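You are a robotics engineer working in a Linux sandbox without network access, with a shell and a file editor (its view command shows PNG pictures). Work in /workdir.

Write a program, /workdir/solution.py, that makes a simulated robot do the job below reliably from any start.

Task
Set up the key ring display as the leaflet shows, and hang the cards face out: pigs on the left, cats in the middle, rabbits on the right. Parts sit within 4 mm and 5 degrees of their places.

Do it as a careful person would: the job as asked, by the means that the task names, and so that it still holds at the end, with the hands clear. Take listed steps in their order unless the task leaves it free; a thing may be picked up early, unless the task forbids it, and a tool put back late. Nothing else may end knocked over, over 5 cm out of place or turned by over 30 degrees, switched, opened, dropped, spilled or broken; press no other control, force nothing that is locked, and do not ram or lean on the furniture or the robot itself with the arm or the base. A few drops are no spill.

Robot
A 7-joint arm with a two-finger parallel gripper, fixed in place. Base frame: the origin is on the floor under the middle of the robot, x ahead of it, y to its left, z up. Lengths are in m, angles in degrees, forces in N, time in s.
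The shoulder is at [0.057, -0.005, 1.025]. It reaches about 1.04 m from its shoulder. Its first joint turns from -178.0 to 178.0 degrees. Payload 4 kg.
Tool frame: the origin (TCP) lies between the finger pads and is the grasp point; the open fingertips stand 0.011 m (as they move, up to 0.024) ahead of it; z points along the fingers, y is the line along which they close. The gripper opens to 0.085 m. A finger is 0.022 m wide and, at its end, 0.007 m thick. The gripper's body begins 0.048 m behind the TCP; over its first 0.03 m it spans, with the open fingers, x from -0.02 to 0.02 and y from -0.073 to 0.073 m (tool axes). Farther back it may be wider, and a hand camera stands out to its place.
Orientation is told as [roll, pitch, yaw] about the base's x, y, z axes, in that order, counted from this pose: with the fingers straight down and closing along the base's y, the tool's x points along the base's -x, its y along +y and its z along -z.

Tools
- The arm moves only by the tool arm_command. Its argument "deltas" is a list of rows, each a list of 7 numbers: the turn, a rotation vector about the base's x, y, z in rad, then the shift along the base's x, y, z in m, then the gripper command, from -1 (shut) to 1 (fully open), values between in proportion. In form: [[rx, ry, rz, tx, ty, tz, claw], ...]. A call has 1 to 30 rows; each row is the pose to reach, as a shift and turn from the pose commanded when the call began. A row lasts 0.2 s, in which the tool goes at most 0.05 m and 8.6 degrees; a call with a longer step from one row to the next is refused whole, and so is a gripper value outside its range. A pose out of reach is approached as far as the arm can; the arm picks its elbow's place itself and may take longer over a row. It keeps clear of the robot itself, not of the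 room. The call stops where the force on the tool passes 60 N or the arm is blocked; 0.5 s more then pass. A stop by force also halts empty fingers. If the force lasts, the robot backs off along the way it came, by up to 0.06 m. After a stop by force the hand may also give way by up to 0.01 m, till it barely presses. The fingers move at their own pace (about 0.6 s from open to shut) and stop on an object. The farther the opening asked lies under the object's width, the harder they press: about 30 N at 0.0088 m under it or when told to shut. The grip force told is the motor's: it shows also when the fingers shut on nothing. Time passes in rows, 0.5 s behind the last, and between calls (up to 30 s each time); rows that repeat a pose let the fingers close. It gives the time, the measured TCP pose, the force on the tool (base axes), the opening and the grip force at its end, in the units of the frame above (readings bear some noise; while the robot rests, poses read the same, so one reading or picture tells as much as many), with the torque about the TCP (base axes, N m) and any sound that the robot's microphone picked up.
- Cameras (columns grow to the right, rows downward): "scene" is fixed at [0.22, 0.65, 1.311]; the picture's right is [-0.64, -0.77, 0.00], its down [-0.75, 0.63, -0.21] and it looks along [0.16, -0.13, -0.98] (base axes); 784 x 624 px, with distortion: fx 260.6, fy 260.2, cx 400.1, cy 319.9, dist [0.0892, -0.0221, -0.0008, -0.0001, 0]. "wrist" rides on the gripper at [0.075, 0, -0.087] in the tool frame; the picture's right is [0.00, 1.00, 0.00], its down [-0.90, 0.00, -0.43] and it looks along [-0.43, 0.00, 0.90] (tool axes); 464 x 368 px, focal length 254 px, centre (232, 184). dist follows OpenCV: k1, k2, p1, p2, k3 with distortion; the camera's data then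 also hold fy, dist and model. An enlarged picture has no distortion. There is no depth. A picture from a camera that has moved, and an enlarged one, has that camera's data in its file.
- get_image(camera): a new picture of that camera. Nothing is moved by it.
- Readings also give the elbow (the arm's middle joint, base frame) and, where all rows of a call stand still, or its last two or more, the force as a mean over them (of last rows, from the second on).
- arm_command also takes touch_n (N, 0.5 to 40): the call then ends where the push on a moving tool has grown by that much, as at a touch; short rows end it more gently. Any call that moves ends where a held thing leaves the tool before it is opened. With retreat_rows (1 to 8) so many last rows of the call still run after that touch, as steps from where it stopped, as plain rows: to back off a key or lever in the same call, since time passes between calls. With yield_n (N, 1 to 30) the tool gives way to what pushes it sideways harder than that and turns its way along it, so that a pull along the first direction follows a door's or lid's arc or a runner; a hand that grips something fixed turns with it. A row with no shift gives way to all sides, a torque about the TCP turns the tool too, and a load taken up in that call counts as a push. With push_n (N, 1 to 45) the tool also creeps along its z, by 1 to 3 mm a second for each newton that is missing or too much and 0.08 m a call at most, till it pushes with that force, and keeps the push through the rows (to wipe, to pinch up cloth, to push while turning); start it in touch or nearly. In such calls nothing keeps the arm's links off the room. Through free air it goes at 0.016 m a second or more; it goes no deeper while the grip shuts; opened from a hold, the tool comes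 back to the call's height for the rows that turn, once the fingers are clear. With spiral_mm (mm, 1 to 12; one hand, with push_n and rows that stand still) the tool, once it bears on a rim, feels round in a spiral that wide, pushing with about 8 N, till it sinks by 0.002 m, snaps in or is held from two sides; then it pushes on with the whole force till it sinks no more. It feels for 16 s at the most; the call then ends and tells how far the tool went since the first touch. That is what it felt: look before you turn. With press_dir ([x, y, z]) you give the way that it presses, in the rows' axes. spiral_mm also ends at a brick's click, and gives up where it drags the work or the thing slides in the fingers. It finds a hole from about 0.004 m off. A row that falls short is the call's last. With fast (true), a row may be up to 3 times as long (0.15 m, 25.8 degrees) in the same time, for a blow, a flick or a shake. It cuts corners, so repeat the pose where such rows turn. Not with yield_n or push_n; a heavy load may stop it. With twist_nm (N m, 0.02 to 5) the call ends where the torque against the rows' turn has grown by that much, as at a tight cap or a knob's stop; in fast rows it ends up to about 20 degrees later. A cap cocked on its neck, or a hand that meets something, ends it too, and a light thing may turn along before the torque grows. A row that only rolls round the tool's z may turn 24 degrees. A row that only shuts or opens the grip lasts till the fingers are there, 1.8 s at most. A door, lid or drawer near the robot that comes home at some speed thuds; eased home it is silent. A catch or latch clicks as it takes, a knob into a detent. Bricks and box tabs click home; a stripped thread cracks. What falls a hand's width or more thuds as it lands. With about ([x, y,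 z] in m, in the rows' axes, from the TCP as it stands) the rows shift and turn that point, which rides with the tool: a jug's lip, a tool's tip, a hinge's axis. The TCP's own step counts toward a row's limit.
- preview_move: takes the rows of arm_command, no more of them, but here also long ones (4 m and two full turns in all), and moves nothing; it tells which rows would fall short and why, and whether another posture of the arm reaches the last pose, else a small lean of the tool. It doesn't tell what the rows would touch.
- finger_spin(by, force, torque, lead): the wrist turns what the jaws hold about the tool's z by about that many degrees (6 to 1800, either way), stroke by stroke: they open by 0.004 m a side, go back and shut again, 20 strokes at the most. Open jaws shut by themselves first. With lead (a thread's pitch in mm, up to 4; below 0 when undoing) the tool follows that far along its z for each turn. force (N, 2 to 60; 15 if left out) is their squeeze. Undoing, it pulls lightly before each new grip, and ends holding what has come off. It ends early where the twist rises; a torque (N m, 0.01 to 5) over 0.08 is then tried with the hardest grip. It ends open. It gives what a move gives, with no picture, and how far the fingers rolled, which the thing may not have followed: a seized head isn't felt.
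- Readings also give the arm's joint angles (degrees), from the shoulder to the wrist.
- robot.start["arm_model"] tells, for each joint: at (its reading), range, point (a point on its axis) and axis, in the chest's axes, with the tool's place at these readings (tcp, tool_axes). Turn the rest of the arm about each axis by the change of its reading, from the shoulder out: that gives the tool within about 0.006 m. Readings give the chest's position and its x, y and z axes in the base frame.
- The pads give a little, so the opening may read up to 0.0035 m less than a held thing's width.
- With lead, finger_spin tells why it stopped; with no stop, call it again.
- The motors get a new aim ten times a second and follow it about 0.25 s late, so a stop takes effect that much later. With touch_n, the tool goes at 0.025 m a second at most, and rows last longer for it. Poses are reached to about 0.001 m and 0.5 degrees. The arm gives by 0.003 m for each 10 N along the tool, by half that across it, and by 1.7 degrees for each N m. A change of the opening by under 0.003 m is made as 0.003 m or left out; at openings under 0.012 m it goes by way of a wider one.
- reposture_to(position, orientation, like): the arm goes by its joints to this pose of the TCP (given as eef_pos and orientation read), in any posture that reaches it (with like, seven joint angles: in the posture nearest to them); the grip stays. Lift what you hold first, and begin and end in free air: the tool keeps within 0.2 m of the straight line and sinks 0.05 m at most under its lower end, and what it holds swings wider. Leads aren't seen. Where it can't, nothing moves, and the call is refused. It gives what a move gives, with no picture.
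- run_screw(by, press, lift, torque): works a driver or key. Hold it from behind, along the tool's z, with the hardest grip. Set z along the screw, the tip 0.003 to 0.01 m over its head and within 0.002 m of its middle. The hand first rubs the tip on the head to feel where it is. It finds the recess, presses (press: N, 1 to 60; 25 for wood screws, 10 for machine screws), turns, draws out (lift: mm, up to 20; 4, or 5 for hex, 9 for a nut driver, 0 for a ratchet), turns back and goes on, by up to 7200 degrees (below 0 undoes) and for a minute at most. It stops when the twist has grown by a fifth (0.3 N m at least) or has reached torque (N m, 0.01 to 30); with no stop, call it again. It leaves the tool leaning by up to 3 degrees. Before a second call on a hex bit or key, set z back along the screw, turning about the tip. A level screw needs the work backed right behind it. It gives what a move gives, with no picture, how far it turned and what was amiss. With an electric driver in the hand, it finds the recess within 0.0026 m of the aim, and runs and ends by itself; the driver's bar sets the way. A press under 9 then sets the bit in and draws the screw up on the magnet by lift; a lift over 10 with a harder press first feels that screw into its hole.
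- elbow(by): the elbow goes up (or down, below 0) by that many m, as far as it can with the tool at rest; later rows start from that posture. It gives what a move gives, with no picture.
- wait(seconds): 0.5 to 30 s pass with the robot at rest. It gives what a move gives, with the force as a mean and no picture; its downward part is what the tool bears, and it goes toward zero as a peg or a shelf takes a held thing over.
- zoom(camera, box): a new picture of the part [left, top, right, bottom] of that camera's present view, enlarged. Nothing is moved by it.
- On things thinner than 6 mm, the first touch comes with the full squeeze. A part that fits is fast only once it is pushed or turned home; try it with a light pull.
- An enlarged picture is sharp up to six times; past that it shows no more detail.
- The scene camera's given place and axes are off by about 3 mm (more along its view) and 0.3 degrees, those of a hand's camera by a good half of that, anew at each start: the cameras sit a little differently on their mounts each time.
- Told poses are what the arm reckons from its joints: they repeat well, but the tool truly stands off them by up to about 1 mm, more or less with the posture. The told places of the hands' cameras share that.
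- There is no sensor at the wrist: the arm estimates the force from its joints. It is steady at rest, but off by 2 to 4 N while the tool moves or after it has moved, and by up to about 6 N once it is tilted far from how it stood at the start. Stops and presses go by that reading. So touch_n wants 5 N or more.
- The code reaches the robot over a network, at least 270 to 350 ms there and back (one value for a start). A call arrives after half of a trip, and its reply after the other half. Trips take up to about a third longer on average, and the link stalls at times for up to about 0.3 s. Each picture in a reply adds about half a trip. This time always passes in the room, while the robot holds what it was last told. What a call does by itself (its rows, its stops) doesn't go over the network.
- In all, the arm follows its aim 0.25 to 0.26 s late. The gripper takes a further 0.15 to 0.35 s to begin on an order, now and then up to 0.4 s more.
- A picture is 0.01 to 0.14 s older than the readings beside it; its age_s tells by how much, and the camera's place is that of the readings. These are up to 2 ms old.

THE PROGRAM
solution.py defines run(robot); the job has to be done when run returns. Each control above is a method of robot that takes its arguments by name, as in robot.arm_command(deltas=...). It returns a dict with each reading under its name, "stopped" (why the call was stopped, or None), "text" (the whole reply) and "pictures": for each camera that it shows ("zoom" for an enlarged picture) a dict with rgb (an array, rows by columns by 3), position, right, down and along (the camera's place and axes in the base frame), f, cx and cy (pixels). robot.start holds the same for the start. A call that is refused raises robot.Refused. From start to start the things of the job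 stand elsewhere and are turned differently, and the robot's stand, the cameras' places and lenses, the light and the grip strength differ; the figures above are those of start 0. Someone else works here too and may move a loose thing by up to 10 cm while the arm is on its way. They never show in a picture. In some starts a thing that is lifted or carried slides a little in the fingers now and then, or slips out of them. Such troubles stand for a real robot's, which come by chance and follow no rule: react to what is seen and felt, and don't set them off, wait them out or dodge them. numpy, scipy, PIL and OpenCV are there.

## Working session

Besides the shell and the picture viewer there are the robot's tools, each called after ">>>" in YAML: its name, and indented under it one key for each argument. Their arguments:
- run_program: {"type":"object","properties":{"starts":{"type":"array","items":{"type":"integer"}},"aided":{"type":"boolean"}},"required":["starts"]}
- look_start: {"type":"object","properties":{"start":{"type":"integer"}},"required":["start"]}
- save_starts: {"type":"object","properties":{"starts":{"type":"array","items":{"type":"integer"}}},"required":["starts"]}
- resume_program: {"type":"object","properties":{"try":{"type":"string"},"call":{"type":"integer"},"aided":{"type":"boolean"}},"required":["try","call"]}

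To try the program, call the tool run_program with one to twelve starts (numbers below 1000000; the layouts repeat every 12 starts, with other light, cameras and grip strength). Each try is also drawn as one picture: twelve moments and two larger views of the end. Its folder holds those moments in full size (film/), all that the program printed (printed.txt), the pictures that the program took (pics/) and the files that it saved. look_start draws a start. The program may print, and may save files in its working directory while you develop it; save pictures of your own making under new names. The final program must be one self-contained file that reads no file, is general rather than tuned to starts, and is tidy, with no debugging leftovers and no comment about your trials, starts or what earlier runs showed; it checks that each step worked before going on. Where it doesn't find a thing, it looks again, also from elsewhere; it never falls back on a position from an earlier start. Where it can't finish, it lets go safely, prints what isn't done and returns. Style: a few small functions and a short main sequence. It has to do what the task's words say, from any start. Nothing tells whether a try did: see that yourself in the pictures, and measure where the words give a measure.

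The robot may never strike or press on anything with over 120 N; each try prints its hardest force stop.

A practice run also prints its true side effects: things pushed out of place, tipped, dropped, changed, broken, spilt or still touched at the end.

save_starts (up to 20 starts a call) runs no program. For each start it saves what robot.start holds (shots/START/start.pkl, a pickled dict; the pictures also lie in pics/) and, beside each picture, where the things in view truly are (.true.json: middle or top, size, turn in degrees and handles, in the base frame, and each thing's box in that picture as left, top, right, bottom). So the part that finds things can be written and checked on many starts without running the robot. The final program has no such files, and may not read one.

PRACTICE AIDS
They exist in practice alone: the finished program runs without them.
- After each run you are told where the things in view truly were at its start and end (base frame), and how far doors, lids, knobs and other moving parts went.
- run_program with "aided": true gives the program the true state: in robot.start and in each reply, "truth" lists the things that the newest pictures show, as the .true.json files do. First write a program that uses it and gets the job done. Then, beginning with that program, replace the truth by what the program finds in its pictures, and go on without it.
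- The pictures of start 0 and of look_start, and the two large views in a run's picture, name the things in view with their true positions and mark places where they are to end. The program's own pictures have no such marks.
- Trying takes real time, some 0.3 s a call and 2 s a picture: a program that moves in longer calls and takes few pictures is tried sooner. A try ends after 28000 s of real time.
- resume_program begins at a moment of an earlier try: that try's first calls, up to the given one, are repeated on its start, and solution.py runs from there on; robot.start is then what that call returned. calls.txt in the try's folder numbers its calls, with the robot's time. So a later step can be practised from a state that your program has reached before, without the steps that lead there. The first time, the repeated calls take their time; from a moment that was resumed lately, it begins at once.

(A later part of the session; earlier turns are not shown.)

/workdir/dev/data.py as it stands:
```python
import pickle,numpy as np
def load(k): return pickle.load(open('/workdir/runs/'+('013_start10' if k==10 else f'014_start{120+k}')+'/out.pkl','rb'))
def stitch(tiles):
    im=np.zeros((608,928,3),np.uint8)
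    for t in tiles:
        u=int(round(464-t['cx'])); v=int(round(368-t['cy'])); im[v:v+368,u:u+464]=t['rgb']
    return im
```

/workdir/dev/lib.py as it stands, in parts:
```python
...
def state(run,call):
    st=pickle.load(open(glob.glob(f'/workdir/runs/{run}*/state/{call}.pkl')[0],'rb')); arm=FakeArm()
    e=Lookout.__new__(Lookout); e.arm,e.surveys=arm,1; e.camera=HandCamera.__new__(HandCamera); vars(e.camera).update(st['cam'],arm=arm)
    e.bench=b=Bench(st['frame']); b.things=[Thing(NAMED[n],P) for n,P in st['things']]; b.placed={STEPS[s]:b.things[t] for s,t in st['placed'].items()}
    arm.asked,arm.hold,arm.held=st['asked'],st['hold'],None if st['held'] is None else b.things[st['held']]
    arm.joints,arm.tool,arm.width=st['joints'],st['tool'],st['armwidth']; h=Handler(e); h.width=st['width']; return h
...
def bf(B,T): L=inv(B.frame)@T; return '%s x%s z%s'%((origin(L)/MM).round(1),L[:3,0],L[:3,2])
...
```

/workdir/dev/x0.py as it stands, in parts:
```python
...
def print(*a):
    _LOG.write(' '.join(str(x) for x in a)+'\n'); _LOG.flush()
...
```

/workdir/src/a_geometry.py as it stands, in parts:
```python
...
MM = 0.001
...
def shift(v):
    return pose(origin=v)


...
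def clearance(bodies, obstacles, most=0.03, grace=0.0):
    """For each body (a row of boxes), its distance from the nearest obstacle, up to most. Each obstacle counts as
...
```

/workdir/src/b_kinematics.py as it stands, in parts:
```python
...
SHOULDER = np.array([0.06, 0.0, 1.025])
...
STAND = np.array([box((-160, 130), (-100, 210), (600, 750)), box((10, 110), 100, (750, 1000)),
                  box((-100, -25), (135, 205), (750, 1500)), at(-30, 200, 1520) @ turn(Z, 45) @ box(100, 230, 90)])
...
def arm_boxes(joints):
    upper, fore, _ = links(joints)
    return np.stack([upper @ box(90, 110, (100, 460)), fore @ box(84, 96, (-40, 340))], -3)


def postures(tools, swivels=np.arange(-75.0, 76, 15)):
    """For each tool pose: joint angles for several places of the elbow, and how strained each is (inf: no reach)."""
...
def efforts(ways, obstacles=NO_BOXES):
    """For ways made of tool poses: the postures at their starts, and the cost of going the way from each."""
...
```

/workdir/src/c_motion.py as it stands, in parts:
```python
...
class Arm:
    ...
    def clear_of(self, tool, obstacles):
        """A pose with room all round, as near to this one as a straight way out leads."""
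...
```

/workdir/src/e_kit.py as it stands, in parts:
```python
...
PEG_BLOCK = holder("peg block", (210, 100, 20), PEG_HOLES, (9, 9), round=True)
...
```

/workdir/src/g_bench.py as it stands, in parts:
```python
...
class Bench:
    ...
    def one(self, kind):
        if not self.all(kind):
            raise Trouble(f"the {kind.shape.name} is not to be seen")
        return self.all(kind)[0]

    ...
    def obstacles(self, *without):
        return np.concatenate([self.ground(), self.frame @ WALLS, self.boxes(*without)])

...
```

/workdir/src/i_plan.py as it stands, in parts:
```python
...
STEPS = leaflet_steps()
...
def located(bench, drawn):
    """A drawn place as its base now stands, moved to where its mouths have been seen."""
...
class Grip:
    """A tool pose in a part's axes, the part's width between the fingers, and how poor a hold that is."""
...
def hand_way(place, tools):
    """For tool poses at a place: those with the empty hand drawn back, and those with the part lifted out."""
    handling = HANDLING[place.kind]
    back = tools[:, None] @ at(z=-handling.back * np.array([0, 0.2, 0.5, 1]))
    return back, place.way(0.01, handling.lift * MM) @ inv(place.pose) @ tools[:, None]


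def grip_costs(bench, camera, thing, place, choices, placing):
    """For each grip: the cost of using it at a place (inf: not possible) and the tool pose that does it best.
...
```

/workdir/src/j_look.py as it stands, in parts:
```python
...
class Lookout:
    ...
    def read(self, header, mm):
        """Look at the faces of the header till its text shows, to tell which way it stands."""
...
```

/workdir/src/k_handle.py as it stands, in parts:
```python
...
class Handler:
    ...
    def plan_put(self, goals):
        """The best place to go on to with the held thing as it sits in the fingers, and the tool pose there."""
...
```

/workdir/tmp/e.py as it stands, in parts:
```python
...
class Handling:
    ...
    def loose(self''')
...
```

```bash
cd /workdir; export OMP_NUM_THREADS=1 OPENBLAS_NUM_THREADS=1; cat src/b_kinematics.py; ls runs/054_start13/state | sort -n | tr '\n' ' '; cat > tmp/t.py <<'EOF'
exec(open('/workdir/dev/lib.py').read())
h=state('054_start13',141); arm=h.arm; b=h.bench
print(arm.held.kind.shape.name, bf(b,arm.tool), arm.joints)
place,tool=h.plan_put([located(b,STEPS[2])])
print(bf(b,place.pose), bf(b,tool))
(back,),(lifted,)=hand_way(place,tool[None])
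obs=h.eyes.obstacles()
goal=lifted[-1]
outside=arm.clear_of(goal,obs)
print(bf(b,goal),bf(b,outside))
(j,),(c,)=efforts(np.array([[outside,goal,tool,back[-1]]]),obs)
print(np.sort(c)[:5])
(j,),(c,)=efforts(np.array([[goal,tool,back[-1]]]),obs)
print(np.sort(c)[:5])
print(grip_costs(b,h.camera,arm.held,place,[Grip(inv(arm.hold),h.width,0)],True)[0])
EOF
python tmp/t.py
```

```text
# ---------------------------------------------------------------- the arm's shape

SHOULDER = np.array([0.06, 0.0, 1.025])
UPPER_ARM, FOREARM, HAND = 0.4208, 0.3143, 0.3095
JOINT_LIMITS = np.array([172, 122, 100, 142, 170, 114, 168.0])
OPEN = 0.085
NO_BOXES = np.zeros((0, 4, 4))
STAND = np.array([box((-160, 130), (-100, 210), (600, 750)), box((10, 110), 100, (750, 1000)),
                  box((-100, -25), (135, 205), (750, 1500)), at(-30, 200, 1520) @ turn(Z, 45) @ box(100, 230, 90)])


def fingertip(width):
    """How far the fingertips stand ahead of the TCP at this opening."""
    return np.interp(width, [0, 0.02, 0.035, 0.046, 0.06, 0.072, OPEN], [24.1, 23.8, 22.6, 21.2, 18.5, 15.3, 11]) * MM


def hand_boxes(width):
    """The two pads, the backs of the fingers, then the rest of the hand up to the wrist, in the tool frame."""
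    w, tip = width / 2 / MM, fingertip(width) / MM
    return np.array([box(22, (s * w, s * (w + 7.5)), (tip - 38, tip)) for s in (-1, 1)]
                    + [box(14, (s * w, s * (w + 13.5)), (tip - 38, tip - 7)) for s in (-1, 1)]
                    + [box(28, 2 * w + 34, (tip - 46, tip - 38)), box(39, 2 * w + 70, (tip - 60, tip - 45)),
                       box(39, 124 + 0.6 * w, (-100, tip - 60)), box(76, 84, (-200, -100)),
                       box((-53, -30), 30, (-122, -84)), box((40, 97), 28, (-125, -83)),
                       box((33, 79), 92, (-170, -134)), box(88, 88, (-355, -200))])


def hand_screens(width):
    """The parts of the hand that hide things from its camera."""
    w, tip = width / 2 / MM, fingertip(width) / MM
    knuckles = [box(39, (s * (0.8 * w + 2), s * (w + 35)), (-60, tip - 38)) for s in (-1, 1)]
    return np.concatenate([hand_boxes(width)[:4], knuckles, [box(39, 124, (-100, -53))]])


def links(joints):
    """Poses of the upper arm, the forearm and the tool for joint angles."""
    q = np.moveaxis(np.asarray(joints, float), -1, 0)
    upper = shift(SHOULDER) @ turn(Z, q[0]) @ turn(Y, q[1]) @ at(y=-11.8)
    fore = upper @ shift(Z * UPPER_ARM) @ turn(Z, -q[2]) @ turn(Y, q[3]) @ at(y=12.8)
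    tool = fore @ shift(Z * FOREARM) @ turn(Z, -q[4]) @ turn(Y, q[5]) @ turn(Z, 180 - q[6]) @ shift(Z * HAND)
    return upper, fore, tool


def arm_boxes(joints):
    upper, fore, _ = links(joints)
    return np.stack([upper @ box(90, 110, (100, 460)), fore @ box(84, 96, (-40, 340))], -3)


def postures(tools, swivels=np.arange(-75.0, 76, 15)):
    """For each tool pose: joint angles for several places of the elbow, and how strained each is (inf: no reach)."""
    to_wrist = (origin(tools) - HAND * tools[:, :3, 2] - SHOULDER)[:, None]
    far = norm(to_wrist, axis=-1, keepdims=True)
    line = to_wrist / far
    foot = (UPPER_ARM ** 2 - FOREARM ** 2 + far ** 2) / (2 * far)
    up, swivel = unit(Z - line * line[..., 2:]), np.radians(swivels)[:, None]
    radius = np.sqrt(np.maximum(UPPER_ARM ** 2 - foot ** 2, 0))
    elbow = unit(foot * line + radius * (np.cos(swivel) * up + np.sin(swivel) * np.cross(line, up)))
    side = np.where((elbow[..., :2] * line[..., :2]).sum(-1) < 0, -1, 1)
    q1, q2 = heading(elbow * side[..., None]), side * np.degrees(np.arccos(elbow[..., 2]))
    upper = (turn(Z, q1) @ turn(Y, q2))[..., :3, :3]
    fore = (unit(to_wrist - UPPER_ARM * elbow)[..., None, :] @ upper)[..., 0, :]
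    q3, q4 = -heading(fore), np.degrees(np.arccos(np.clip(fore[..., 2], -1, 1)))
    wrist = np.swapaxes(upper @ (turn(Z, -q3) @ turn(Y, q4))[..., :3, :3], -1, -2) @ tools[:, None, :3, :3]
    q5, q6 = -heading(wrist[..., 2]), np.degrees(np.arccos(np.clip(wrist[..., 2, 2], -1, 1)))
    q = np.stack([q1, q2, q3, q4, q5, q6, heading(wrist[..., 2, :])], -1)
    q = (np.concatenate([q, q * [1, 1, 1, 1, 1, -1, 1] + [0, 0, 0, 0, 180, 0, 180]], 1) + 180) % 360 - 180
    spare = JOINT_LIMITS - np.abs(q)
    strain = np.abs(q) @ [0, 0, 0.006, 0, 0.003, 0, 0.001] + 0.04 * np.maximum(15 - spare, 0).sum(-1)
    strain += np.maximum(far[..., 0] - 0.70, 0) / 0.02
    return q, np.where((spare > 0).all(-1) & (far[..., 0] < 0.731), strain, np.inf)


def efforts(ways, obstacles=NO_BOXES):
    """For ways made of tool poses: the postures at their starts, and the cost of going the way from each."""
    joints, strain = postures(ways.reshape(-1, 4, 4))
    joints, strain = joints.reshape(*ways.shape[:2], -1, 7), strain.reshape(*ways.shape[:2], -1)
    jumps = np.abs(np.diff(joints, axis=1)).max((1, 3), initial=0)
    joints, cost = joints[:, 0], strain.max(1) + 0.02 * np.maximum(jumps - 45, 0)
    room = clearance(arm_boxes(joints[np.isfinite(cost)]), np.concatenate([obstacles, STAND]), 0.02)
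    cost[np.isfinite(cost)] += np.where(room < 0.01, np.inf, 50 * (0.02 - room))
    return joints, cost


def reaching(tool, joints):
    """The joint angles near the given ones that reach this pose exactly."""
    for _ in range(3):
        tools = links(joints + np.eye(8, 7, -1))[2]
        slopes = step_between(tools[0], tools[1:]).T
        joints = joints + np.linalg.lstsq(slopes, step_between(tools[0], tool), rcond=0.01)[0]
    return joints


20.pkl 22.pkl 37.pkl 67.pkl 73.pkl 93.pkl 96.pkl 106.pkl 127.pkl 141.pkl 172.pkl 182.pkl 213.pkl 223.pkl 255.pkl 265.pkl 301.pkl 314.pkl post [-287.6  -62.6   70.3] x[1. 0. 0.] z[ 0.  0. -1.] [  84.6   58.     0.7   54.5   -0.6   67.6 -130.8]
[-200. -130.  111.] x[-0. -1.  0.] z[0. 0. 1.] [-200.6 -146.1  110.2] x[ 0. -0. -1.] z[ 0.  1. -0.]
[-200.6 -146.1  150.2] x[ 0. -0. -1.] z[ 0.  1. -0.] [-200.6 -146.1  150.2] x[ 0. -0. -1.] z[ 0.  1. -0.]
[inf inf inf inf inf]
[inf inf inf inf inf]
[0.95]
```

```bash
cd /workdir; export OMP_NUM_THREADS=1 OPENBLAS_NUM_THREADS=1; cat >> tmp/t.py <<'EOF'
print(bf(b,shift(SHOULDER)))
for T in (goal,tool,back[-1],lifted[0]):
    q,s=postures(T[None]); q,s=q[0],s[0]
    print(bf(b,T)); 
    for k in np.flatnonzero(np.isfinite(s)):
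        r=[clearance(arm_boxes(q[k:k+1]),[o],0.05)[0] for o in np.concatenate([obs,STAND])]
        print(k,q[k].round(),s[k].round(2),np.argmin(r),len(obs),min(r)/MM)
EOF
python tmp/t.py; cat src/e_kit.py
```

```text
post [-287.6  -62.6   70.3] x[1. 0. 0.] z[ 0.  0. -1.] [  84.6   58.     0.7   54.5   -0.6   67.6 -130.8]
[-200. -130.  111.] x[-0. -1.  0.] z[0. 0. 1.] [-200.6 -146.1  110.2] x[ 0. -0. -1.] z[ 0.  1. -0.]
[-200.6 -146.1  150.2] x[ 0. -0. -1.] z[ 0.  1. -0.] [-200.6 -146.1  150.2] x[ 0. -0. -1.] z[ 0.  1. -0.]
[inf inf inf inf inf]
[inf inf inf inf inf]
[0.95]
[ 140.3 -548.4  276.8] x[0.68 0.73 0.  ] z[0. 0. 1.]
[-200.6 -146.1  150.2] x[ 0. -0. -1.] z[ 0.  1. -0.]
0 [162.  93.  66. 121.  89.  19. -14.] 0.88 40 38 12.238559970356082
1 [157.  84.  55. 121.  93.  34. -14.] 0.62 40 38 -6.0612684731590205
2 [150.  76.  43. 121.  96.  48. -12.] 0.56 40 38 -31.437722129455516
3 [141.  69.  30. 121.  98.  63. -10.] 0.49 40 38 -64.33146218696912
4 [130.  65.  16. 121. 101.  77.  -7.] 0.41 40 38 -103.54768787523466
5 [118.  63.   0. 121. 105.  91.  -4.] 0.32 40 38 -63.86405529135794
6 [106.  65. -16. 121. 110. 105.   0.] 0.65 40 38 -17.969722709302733
11 [162.  93.  66. 121. -91. -19. 166.] 1.54 40 38 12.238559970356082
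12 [157.  84.  55. 121. -87. -34. 166.] 1.29 40 38 -6.0612684731590205
13 [150.  76.  43. 121. -84. -48. 168.] 1.28 40 38 -31.437722129455516
[-200.6 -146.1  110.2] x[ 0. -0. -1.] z[ 0.  1. -0.]
0 [162.  98.  62. 118.  82.  21. -12.] 0.82 40 38 11.408328771509906
1 [156.  89.  52. 118.  89.  35. -15.] 0.59 40 38 -8.760816772327178
2 [149.  81.  40. 118.  93.  49. -14.] 0.54 40 38 -35.24444406532745
3 [139.  75.  28. 118.  97.  64. -13.] 0.47 40 38 -68.06661759736781
4 [129.  71.  14. 118. 101.  78. -10.] 0.4 40 38 -105.83486005570919
5 [118.  70.   0. 118. 105.  92.  -7.] 0.32 40 38 -63.86405529135794
6 [107.  71. -14. 118. 110. 105.  -3.] 0.68 40 38 -20.42058333736983
11 [162.  98.  62. 118. -98. -21. 168.] 1.61 40 38 11.408328771509906
12 [156.  89.  52. 118. -91. -35. 165.] 1.24 40 38 -8.760816772327178
13 [149.  81.  40. 118. -87. -49. 166.] 1.18 40 38 -35.24444406532745
14 [139.  75.  28. 118. -83. -64. 167.] 1.16 40 38 -68.06661759736781
[-200.7 -216.1  110.4] x[ 0. -0. -1.] z[ 0.  1. -0.]
1 [168.  89.  51. 120.  71.  33.  -1.] 0.95 40 38 28.5332071265771
2 [160.  81.  40. 120.  80.  47.  -7.] 0.61 40 38 5.865338103150569
3 [151.  75.  28. 120.  85.  62.  -9.] 0.43 40 38 -26.135765279817786
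4 [141.  71.  14. 120.  90.  76. -10.] 0.36 40 38 -64.17553349227653
5 [129.  70.   0. 120.  94.  90. -10.] 0.29 40 38 -105.2808317732448
6 [118.  71. -14. 120.  98. 105.  -8.] 0.62 40 38 -64.16539639781452
[-200.6 -146.1  120.2] x[ 0. -0. -1.] z[ 0.  1. -0.]
0 [162.  96.  63. 119.  84.  21. -13.] 0.84 40 38 11.595619927185261
1 [156.  87.  53. 119.  90.  35. -14.] 0.6 40 38 -8.13313814965412
2 [149.  80.  41. 119.  94.  49. -14.] 0.54 40 38 -34.363745658194446
3 [140.  73.  29. 119.  97.  63. -12.] 0.48 40 38 -67.21049015169986
4 [129.  70.  15. 119. 101.  78. -10.] 0.4 40 38 -105.31479573094113
5 [118.  68.   0. 119. 105.  92.  -6.] 0.32 40 38 -63.86405529135798
6 [106.  70. -15. 119. 110. 105.  -2.] 0.67 40 38 -19.86259825709391
11 [162.  96.  63. 119. -96. -21. 167.] 1.59 40 38 11.595619927185261
12 [156.  87.  53. 119. -90. -35. 166.] 1.25 40 38 -8.13313814965412
13 [149.  80.  41. 119. -86. -49. 166.] 1.2 40 38 -34.363745658194446
14 [140.  73.  29. 119. -83. -63. 168.] 1.18 40 38 -67.21049015169986
# ---------------------------------------------------------------- the kit
# Each part has the axes it will have in the display: x to the right, y to the back, z up.

FRONT = turn(X, 90)
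HALF_TURNS = np.array([EYE, turn(X, 180), turn(Y, 180), turn(Z, 180)])
SPINS = turn(Z, np.arange(0.0, 360, 15))
COLUMNS = (-62, 0, 62)


@dataclass(eq=False)
class Kind:
    """A kind of thing: its shape and colour, how many there are, how it can lie, and which turns leave it the same."""
    shape: Shape
    colour: str
    count: int
    lies: list
    alike: np.ndarray = field(default_factory=lambda: EYE[None])
    same: np.ndarray = field(default_factory=lambda: EYE[None])
    least: tuple = (0.45, 0.45, 0.01)


@dataclass(eq=False)
class Thing:
    kind: Kind
    pose: np.ndarray
    lost: bool = False

    @property
    def boxes(self):
        return self.pose @ self.kind.shape.boxes

    @property
    def corners(self):
        return apply(self.boxes, CORNERS).reshape(-1, 3)

    @property
    def screens(self):
        return self.pose @ self.kind.shape.screens


def plinth():
    shape = Shape("plinth", 12).block(box(280, 114.6, 30), "red wood")
    for x in (-110, 110):
        shape.mark(at(x, 12.5, 15), 30.9, 30.9, weight=4)
    return shape.mark(at(y=-57.5) @ FRONT, 152, 20, "grey")


def post():
    shape = Shape("post", 9).block(box(29.8, 29.8, (-109, 111)), "red wood", 2).solid(box(26, 26, (-111, -109)))
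    shape.line([(14.9, 7.9, 111), (14.9, 7.9, -87), (14.9, -7.9, -87), (14.9, -7.9, 111)], X)
    shape.line([(14.9, 7.9, -87), (14.9, -7.9, -87)], X, weight=5)
    shape.line([(14.9, 7.9, 111), (6.2, 7.9, 111), (6.2, -7.9, 111), (14.9, -7.9, 111)], Z, weight=3)
    return shape.mark(at(-4.5, 0, 111), 8.7, 8.7, round=True, weight=3)


def panel():
    shape = Shape("panel", 10).block(box(206, 15, 84), "pale wood", 3)
    for x in COLUMNS:
        shape.mark(at(x, -7.5, 28) @ FRONT, 8.7, 8.9, "dark", round=True, weight=3)
    return shape


def header():
    return Shape("header", 9).block(box(206, 15, 52), "green", 3)


def finial():
    egg = [(10.6 * np.sin(a), -14.2 * np.cos(a)) for a in np.radians(np.arange(20, 181, 16))]
    shape = Shape("finial", 3).turned([(0, -21), (4, -21), (4, -13)], "").bare(box(50, 50, 50))
    shape.turned(egg, "white", rounded=True).screened(box(12, 12, 16))
    return shape.solid(box(19, 19, (-13, 14)), box(7.6, 7.6, (-21, -13)), screen=False)


def peg():
    profile = [(0, -25), (2.7, -25), (3.94, -23), (3.94, 23), (2.7, 25), (0, 25)]
    return Shape("peg", 4).turned(profile, "dark wood").bare(box(9, 9, (24, 26))).solid(box(7.6, 7.6, 50), screen=False).screened(box(5, 5, 48))


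def card(colour):
    shape = Shape(colour + " card", 4).block(box(46, 2.3, 76), colour).solid(box(20, (-13, -1), (-22, -2)))
    shape.mark(at(0, -1.15, -4.5) @ FRONT, 41, 41, "grey").bare(box(26, 9, (-25, 2)))
    for side in (FRONT, inv(FRONT)):
        shape.mark(at(z=26.3) @ side @ at(z=1.15), 12, 12, "-" + colour, round=True, weight=3)
    return shape


def holder(name, size, places, opening, round=False):
    """A block of the kit, with its origin under its middle and slots or holes in its top."""
    shape = Shape(name, 11).block(box(*size[:2], (0, size[2])), "pale wood")
    shape.colours[shape.spots[:, 1, 2] > 0] = "bright wood"
    for x, y in places:
        shape.mark(at(x, y, size[2]), *opening, round=round)
    return Kind(shape, "bright wood", 1, [EYE], least=(0.4, 0.05, 0.05))


def leaflet():
    sheet = Shape("leaflet", 20).block(box(420, (0, 3), (0, 297)), "white")
    return joined((sheet, turn(X, -30))).solid(box(420, (60, 150), (0, 90)), screen=False)


FLAT = [turn(X, 90), turn(X, -90)]
PLINTH = Kind(plinth(), "red wood", 1, [EYE], HALF_TURNS[::3], least=(0.55, 0.3, 0.01))
POST = Kind(post(), "red wood", 2, [turn(Y, -90), EYE], products(HALF_TURNS[:2], SPINS[::6]), least=(0.55, 0.3, 0.01))
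PANEL = Kind(panel(), "pale wood", 2, [EYE, *FLAT], HALF_TURNS, least=(0.45, 0.35, 0.01))
HEADER = Kind(header(), "green", 1, [EYE, turn(Y, 90), *FLAT], HALF_TURNS, least=(0.35, 0.5, 0.01))
FINIAL = Kind(finial(), "white", 2, [EYE, turn(X, 84)], same=SPINS)
PEG = Kind(peg(), "dark wood", 6, [FRONT], same=products(HALF_TURNS[:2], SPINS), least=(0.6, 0.15, 0.01))
CARDS = [Kind(card(colour), colour, 2, FLAT * 2 + list(turn(X, np.array([30.0, 60, 120, -30, -60, -120]))), HALF_TURNS)
         for colour in ("pink", "yellow", "blue")]

RACK_SLOTS = [(0, y) for y in (-55, 0, 55)]
CARD_SLOTS = list(itertools.product((-80, 0, 80), (-35, 35)))
PEG_HOLES = list(itertools.product((-82.5, -27.5, 27.5, 82.5), (-27.5, 27.5)))
RACK = holder("rack", (230, 150, 20), RACK_SLOTS, (209, 18))
CARD_BLOCK = holder("card block", (230, 110, 18), CARD_SLOTS, (48, 3.4))
PEG_BLOCK = holder("peg block", (210, 100, 20), PEG_HOLES, (9, 9), round=True)
LEAFLET = Kind(leaflet(), "white", 1, [EYE], least=(0.4, 0.35, 0.01))

KINDS = [RACK, CARD_BLOCK, PEG_BLOCK, LEAFLET, PLINTH, HEADER, *CARDS, FINIAL, PANEL, POST, PEG]

# How the kit is packed on its board, and where in each holder the parts stand.
PACKING = {RACK: at(-295.6, 73.5), CARD_BLOCK: at(295, 75.7), PEG_BLOCK: at(290.3, -89)}
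BENCH_HEIGHT = 0.75
WALLS = np.array([box((-900, -540), 2000, (0, 1500)), box(2000, (330, 700), (0, 1500)), box((680, 900), 2000, (0, 1500))])
BOARD, TABLE = box(880, 330, (-9, 0)), box(1400, (-230, 700), (-300, -9))
SLOTS = {**{kind: (RACK, products(at(*np.transpose(RACK_SLOTS), height), HALF_TURNS[::3]), 14)
            for kind, height in ((PANEL, 48), (HEADER, 32))},
         PEG: (PEG_BLOCK, at(*np.transpose(PEG_HOLES), 31), 14), FINIAL: (PEG_BLOCK, at(*np.transpose(PEG_HOLES), 32.8), 8.2),
         **{kind: (CARD_BLOCK, products(at(*np.transpose(CARD_SLOTS), 43), HALF_TURNS[::3]), 13) for kind in CARDS}}
LAID_OUT = {**PACKING, POST: at(-290, np.array([-62, -127]), 15) @ turn(Y, -90),
            LEAFLET: products(at(x=np.arange(-400, 401, 20)), at(y=np.arange(190, 331, 14), z=-9), turn(Z, np.arange(-15.0, 16, 5)))}
```

```bash
cd /workdir; for f in $(grep -l "slipped out" runs/*/log.txt); do d=$(dirname $f); grep -n "slipped out" $f | while IFS=: read n rest; do c=$(echo $rest | cut -d' ' -f1); g=$(head -$n $f | grep "grasp ->" | tail -1 | cut -d' ' -f1); k=$(head -$n $f | grep " pick " | tail -1 | cut -d' ' -f4,5 | cut -d'[' -f1); echo "== $d $k grasp@$g slip@$c"; awk -v a=$g -v b=$c '$1>a && $1<=b' $d/moves.txt | tail -4 | sed -e 's/ q .*F/ F/' -e 's/  */ /g' | cut -c1-150; done; done
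```

```text
== runs/052_start4 yellow card grasp@1183 slip@1194
1188 rep 0 dt2.6 [323.9 339.5 917.4] [ 33.3 -79.1 -39.9] F [ 1.5 -1.1 0.3] w46.1 
1189 rep 0 dt2.2 [304.5 400.1 961.6] [ 171.1 -84.4 -150.2] F [ 2. -2.5 0. ] w46.1 
1190 rep 0 dt1.9 [286.2 469.9 904.9] [ 179.2 -87. -145.3] F [ 0.3 -4.4 -0.3] w46.1 
1194 arm 6 dt4.1 [ 33.5 -5.5 118.7] [ 319. 464.5 1024.9] [-32.8 -67.1 67. ] F [ 1.4 -3.1 0.8] w40.5 stopped in row 6: the held thing left the tool; th
== runs/053_start0 peg grasp@383 slip@384
384 arm 7 dt1.8 [-0.1 0. 53.7] [398.8 306.2 860.9] [ 0.3 -29.9 -133. ] F [ 3.7 0.2 -2.5] w0.0 stopped in row 6: the held thing left the tool; the comm
== runs/053_start2 peg grasp@567 slip@570
568 arm 7 dt2.1 [ 0.1 0.1 54.1] [443.5 236.4 867.8] [ 0.5 -44.7 141.6] F [-0.1 0.4 1. ] w8.0 
570 rep 0 dt3.9 [523.1 365.6 967.6] [-28.6 -9.5 166.1] F [-0.7 -1.1 2.1] w0.0 the held thing left the tool; the commanded pose is now the measured one
== runs/053_start2 pink card grasp@971 slip@978
974 rep 0 dt3.1 [ 78.9 693.6 966.3] [ 22.1 10.6 -56.6] F [-0.5 -2. 0.2] w46.0 
975 rep 0 dt3.1 [-234.8 784.4 1019.6] [ 10. 54.8 -37.5] F [ 7.1 -5.6 5.7] w46.0 the force on the tool passed its limit at 66 N (the readings are from 
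977 rep 0 dt3.5 [ 340.9 578.3 1077.3] [ 10.8 35.9 -77.8] F [0.5 0.2 1.5] w46.0 
978 rep 0 dt2.9 [ 458.4 141.1 1128.1] [ 0.2 30.4 -129.5] F [-0.2 -1.2 -0.1] w40.0 the held thing left the tool; the commanded pose is now the measured
== runs/054_start13 post grasp@313 slip@314
314 arm 6 dt2.0 [ 0. 0. 40.] [ 65.3 608.6 819.2] [ 0.2 0.1 -47.4] F [-0.1 1. 0.2] w21.2 stopped in row 6: the held thing left the tool; the commanded 
== runs/054_start17 pink card grasp@447 slip@453
450 arm 4 dt2.7 [ 1.9 24.7 31.4] [516.5 468.7 828.5] [ -0.4 -15.3 -62.4] F [-1.5 -1.4 -2.5] w46.1 
451 rep 0 dt2.9 [ 290.8 691.8 1020.1] [ 13. 2.4 -40.8] F [ 1.2 0.5 -0.1] w46.1 
452 rep 0 dt2.5 [ 210.8 807.4 1203.8] [ 31.4 35.5 -42.9] F [ 1.8 -1.3 -0.6] w46.1 
453 rep 0 dt2.2 [ 152.2 832.8 1409.2] [ 46.2 66.9 -36.2] F [ 2.2 0.8 -3.6] w40.6 the held thing left the tool; the commanded pose is now the measured 
== runs/054_start17 pink card grasp@554 slip@555
555 arm 4 dt1.6 [ 0. 0. 26.] [571.8 236.9 803. ] [ 0.1 -15.4 -17.2] F [ 0.4 -2.1 -0.1] w41.6 stopped in row 4: the held thing left the tool; the comma
== runs/054_start19 panel grasp@299 slip@300
300 arm 6 dt2.0 [ 0. 0. 40.] [ 98.9 494.4 875.2] [ 0.3 19.8 -44.7] F [-0.2 -0.7 -2.6] w5.3 stopped in row 6: the held thing left the tool; the command
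== runs/054_start22 peg grasp@733 slip@734
734 arm 7 dt2.2 [ 0.1 -0. 54. ] [531.8 193.3 866.4] [ 0.1 -45.1 -92.1] F [1.4 0.4 1.5] w0.0 stopped in row 7: the held thing left the tool; the comman
```

```bash
cd /workdir; export OMP_NUM_THREADS=1 OPENBLAS_NUM_THREADS=1; grep -v "fit#" runs/054_start22/log.txt | grep -v PEGS | cut -c1-170 | awk '$1>=720' | head -24;  ls runs/054_start22/state | sort -n | tail -8 | tr '\n' ' '; cat > tmp/t.py <<'EOF'
exec(open('/workdir/dev/lib.py').read())
import os
c=sorted(int(f[:-4]) for f in os.listdir('/workdir/runs/054_start22/state'))[-1]
h=state('054_start22',c); arm=h.arm; b=h.bench
for t in h.loose(): print(t.kind.shape.name,bf(b,t.pose))
print(bf(b,b.one(PEG_BLOCK).pose))
EOF
python tmp/t.py; cat src/a_geometry.py | sed -n 1,166p | grep -A2 "^def " | grep -v "^--" | cut -c1-150 | head -90
```

```text
722 1144s carry_out step16 peg
722 1146s pick peg[318 -62 31] x[1 0 0] z[0 0 1] grip8@[1 0 16] z[0.7 0 -0.7] x[-0.7 0 -0.7] 
733 1158s grasp -> True w8.1 g38
734 1160s arm_command 7 F [1.4 0.4 1.5] w0.0 STOP in row 7: the held thing left the to 
734 1160s TROUBLE Trouble('a thing slipped out of the fingers') ['carry_out', 'bring', 'pick', 'line', 'follow', 'rows', 'note']
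736 1163s look_over
809 1363s missing [] undone [16, 17, 18, 19]
810 1368s carry_out step16 peg
810 1368s free step16 peg[64 10 186] x[1 0 0] z[0 -1 0.2]
810 1368s TROUBLE Trouble("the peg can't be reached") ['carry_out', 'free']
811 1369s look_over
870 1482s missing [] undone [16, 17, 18, 19]
871 1484s carry_out step16 peg
871 1484s free step16 peg[64 10 186] x[1 0 0] z[0 -1 0.2]
871 1484s TROUBLE Trouble("the peg can't be reached") ['carry_out', 'free']
872 1486s look_over
927 1579s missing [] undone [16, 17, 18, 19]
928 1583s carry_out step16 peg
928 1583s free step16 peg[64 10 186] x[1 0 0] z[0 -1 0.2]
928 1583s TROUBLE Trouble("the peg can't be reached") ['carry_out', 'free']
929 1584s look_over
991 1692s missing [] undone [16, 17, 18, 19]
992 1695s carry_out step16 peg
992 1695s free step16 peg[64 10 186] x[1 0 0] z[0 -1 0.2]
870.pkl 871.pkl 927.pkl 928.pkl 991.pkl 992.pkl 1046.pkl 1047.pkl pink card [348.3  -4.4   0.7] x[ 0.01 -1.   -0.02] z[1.   0.01 0.01]
yellow card [ 100.2 -129.4    1.3] x[-0.01  1.   -0.  ] z[-1.   -0.01  0.  ]
blue card [191.8 207.3   0.8] x[-1.   -0.02 -0.01] z[-0.02  0.97 -0.24]
peg [-220.3   -4.7   -3.2] x[ 0.01 -1.   -0.02] z[-1.   -0.01  0.03]
[290.7 -89.3  -0.2] x[1.   0.01 0.  ] z[-0. -0.  1.]
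def unit(v):
    return v / np.maximum(norm(v, axis=-1, keepdims=True), 1e-12)

def pose(rotation=np.eye(3), origin=np.zeros(3)):
    rotation, origin = np.asarray(rotation), np.asarray(origin)
    T = np.zeros(np.broadcast_shapes(rotation.shape[:-2], origin.shape[:-1]) + (4, 4))
def shift(v):
    return pose(origin=v)

def at(x=0.0, y=0.0, z=0.0):
    """A shift given in mm."""
    return shift(np.stack(np.broadcast_arrays(x, y, z), -1) * MM)
def spin(vectors):
    vectors = np.asarray(vectors, float)
    return Rotation.from_rotvec(vectors.reshape(-1, 3)).as_matrix().reshape(vectors.shape[:-1] + (3, 3))
def turn(axis, degrees):
    return pose(spin(np.radians(degrees)[..., None] * axis))

def facing(z, x, origin=np.zeros(3)):
    """The pose with this z axis whose x axis is nearest to x."""
    z = unit(np.asarray(z, float))
def origin(T):
    return T[..., :3, 3]

def apply(T, points):
    return points @ np.swapaxes(T[..., :3, :3], -1, -2) + T[..., None, :3, 3]

def products(*families):
    """All products of one pose from each family."""
    T = EYE[None]
def nudged(T, step, axes=np.eye(3)):
    """T turned about its own origin by step[:3] and shifted by step[3:], both along the given axes."""
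    return pose(spin(step[..., :3] @ axes.T) @ T[..., :3, :3], origin(T) + step[..., 3:] @ axes.T)
def step_between(A, B):
    """The step that nudges A onto B."""
    turned = B[..., :3, :3] @ np.swapaxes(A[..., :3, :3], -1, -2)
def apart(A, B):
    """Distance (m) and angle (degrees) between poses."""
    step = step_between(A, B)
def straight(A, B, pace, degrees=5):
    """Poses on the straight way from A to B, at most pace and so many degrees apart."""
    distance, angle = apart(A, B)
def level(T):
    """T with its z axis set upright."""
    return facing(Z, T[:3, 0], origin(T))
def heading(v):
    return np.degrees(np.arctan2(v[..., 1], v[..., 0]))

def box(x, y, z):
    """A box from its ranges in mm; a single number is a size about the middle."""
    ranges = np.array([(-r / 2, r / 2) if np.isscalar(r) else sorted(r) for r in (x, y, z)]) * MM
def gaps(A, B):
    """A lower bound of the distance between boxes A[i] and B[i], by separating axes; below 0 where they overlap."""
    a, b = np.swapaxes(A[:, :3, :3], 1, 2), np.swapaxes(B[:, :3, :3], 1, 2)
def clearance(bodies, obstacles, most=0.03, grace=0.0):
    """For each body (a row of boxes), its distance from the nearest obstacle, up to most. Each obstacle counts as
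    farther off by its grace."""
def entering(eye, ways, boxes):
    """After how many times its length each way from the eye first enters a box; inf where it misses all."""
    to_box = inv(boxes)
def hidden(eye, points, boxes):
    """Which points have a box between them and the eye."""
    return entering(eye, points - eye, boxes) < 1 - 1.5 * MM / norm(points - eye, axis=1)
```

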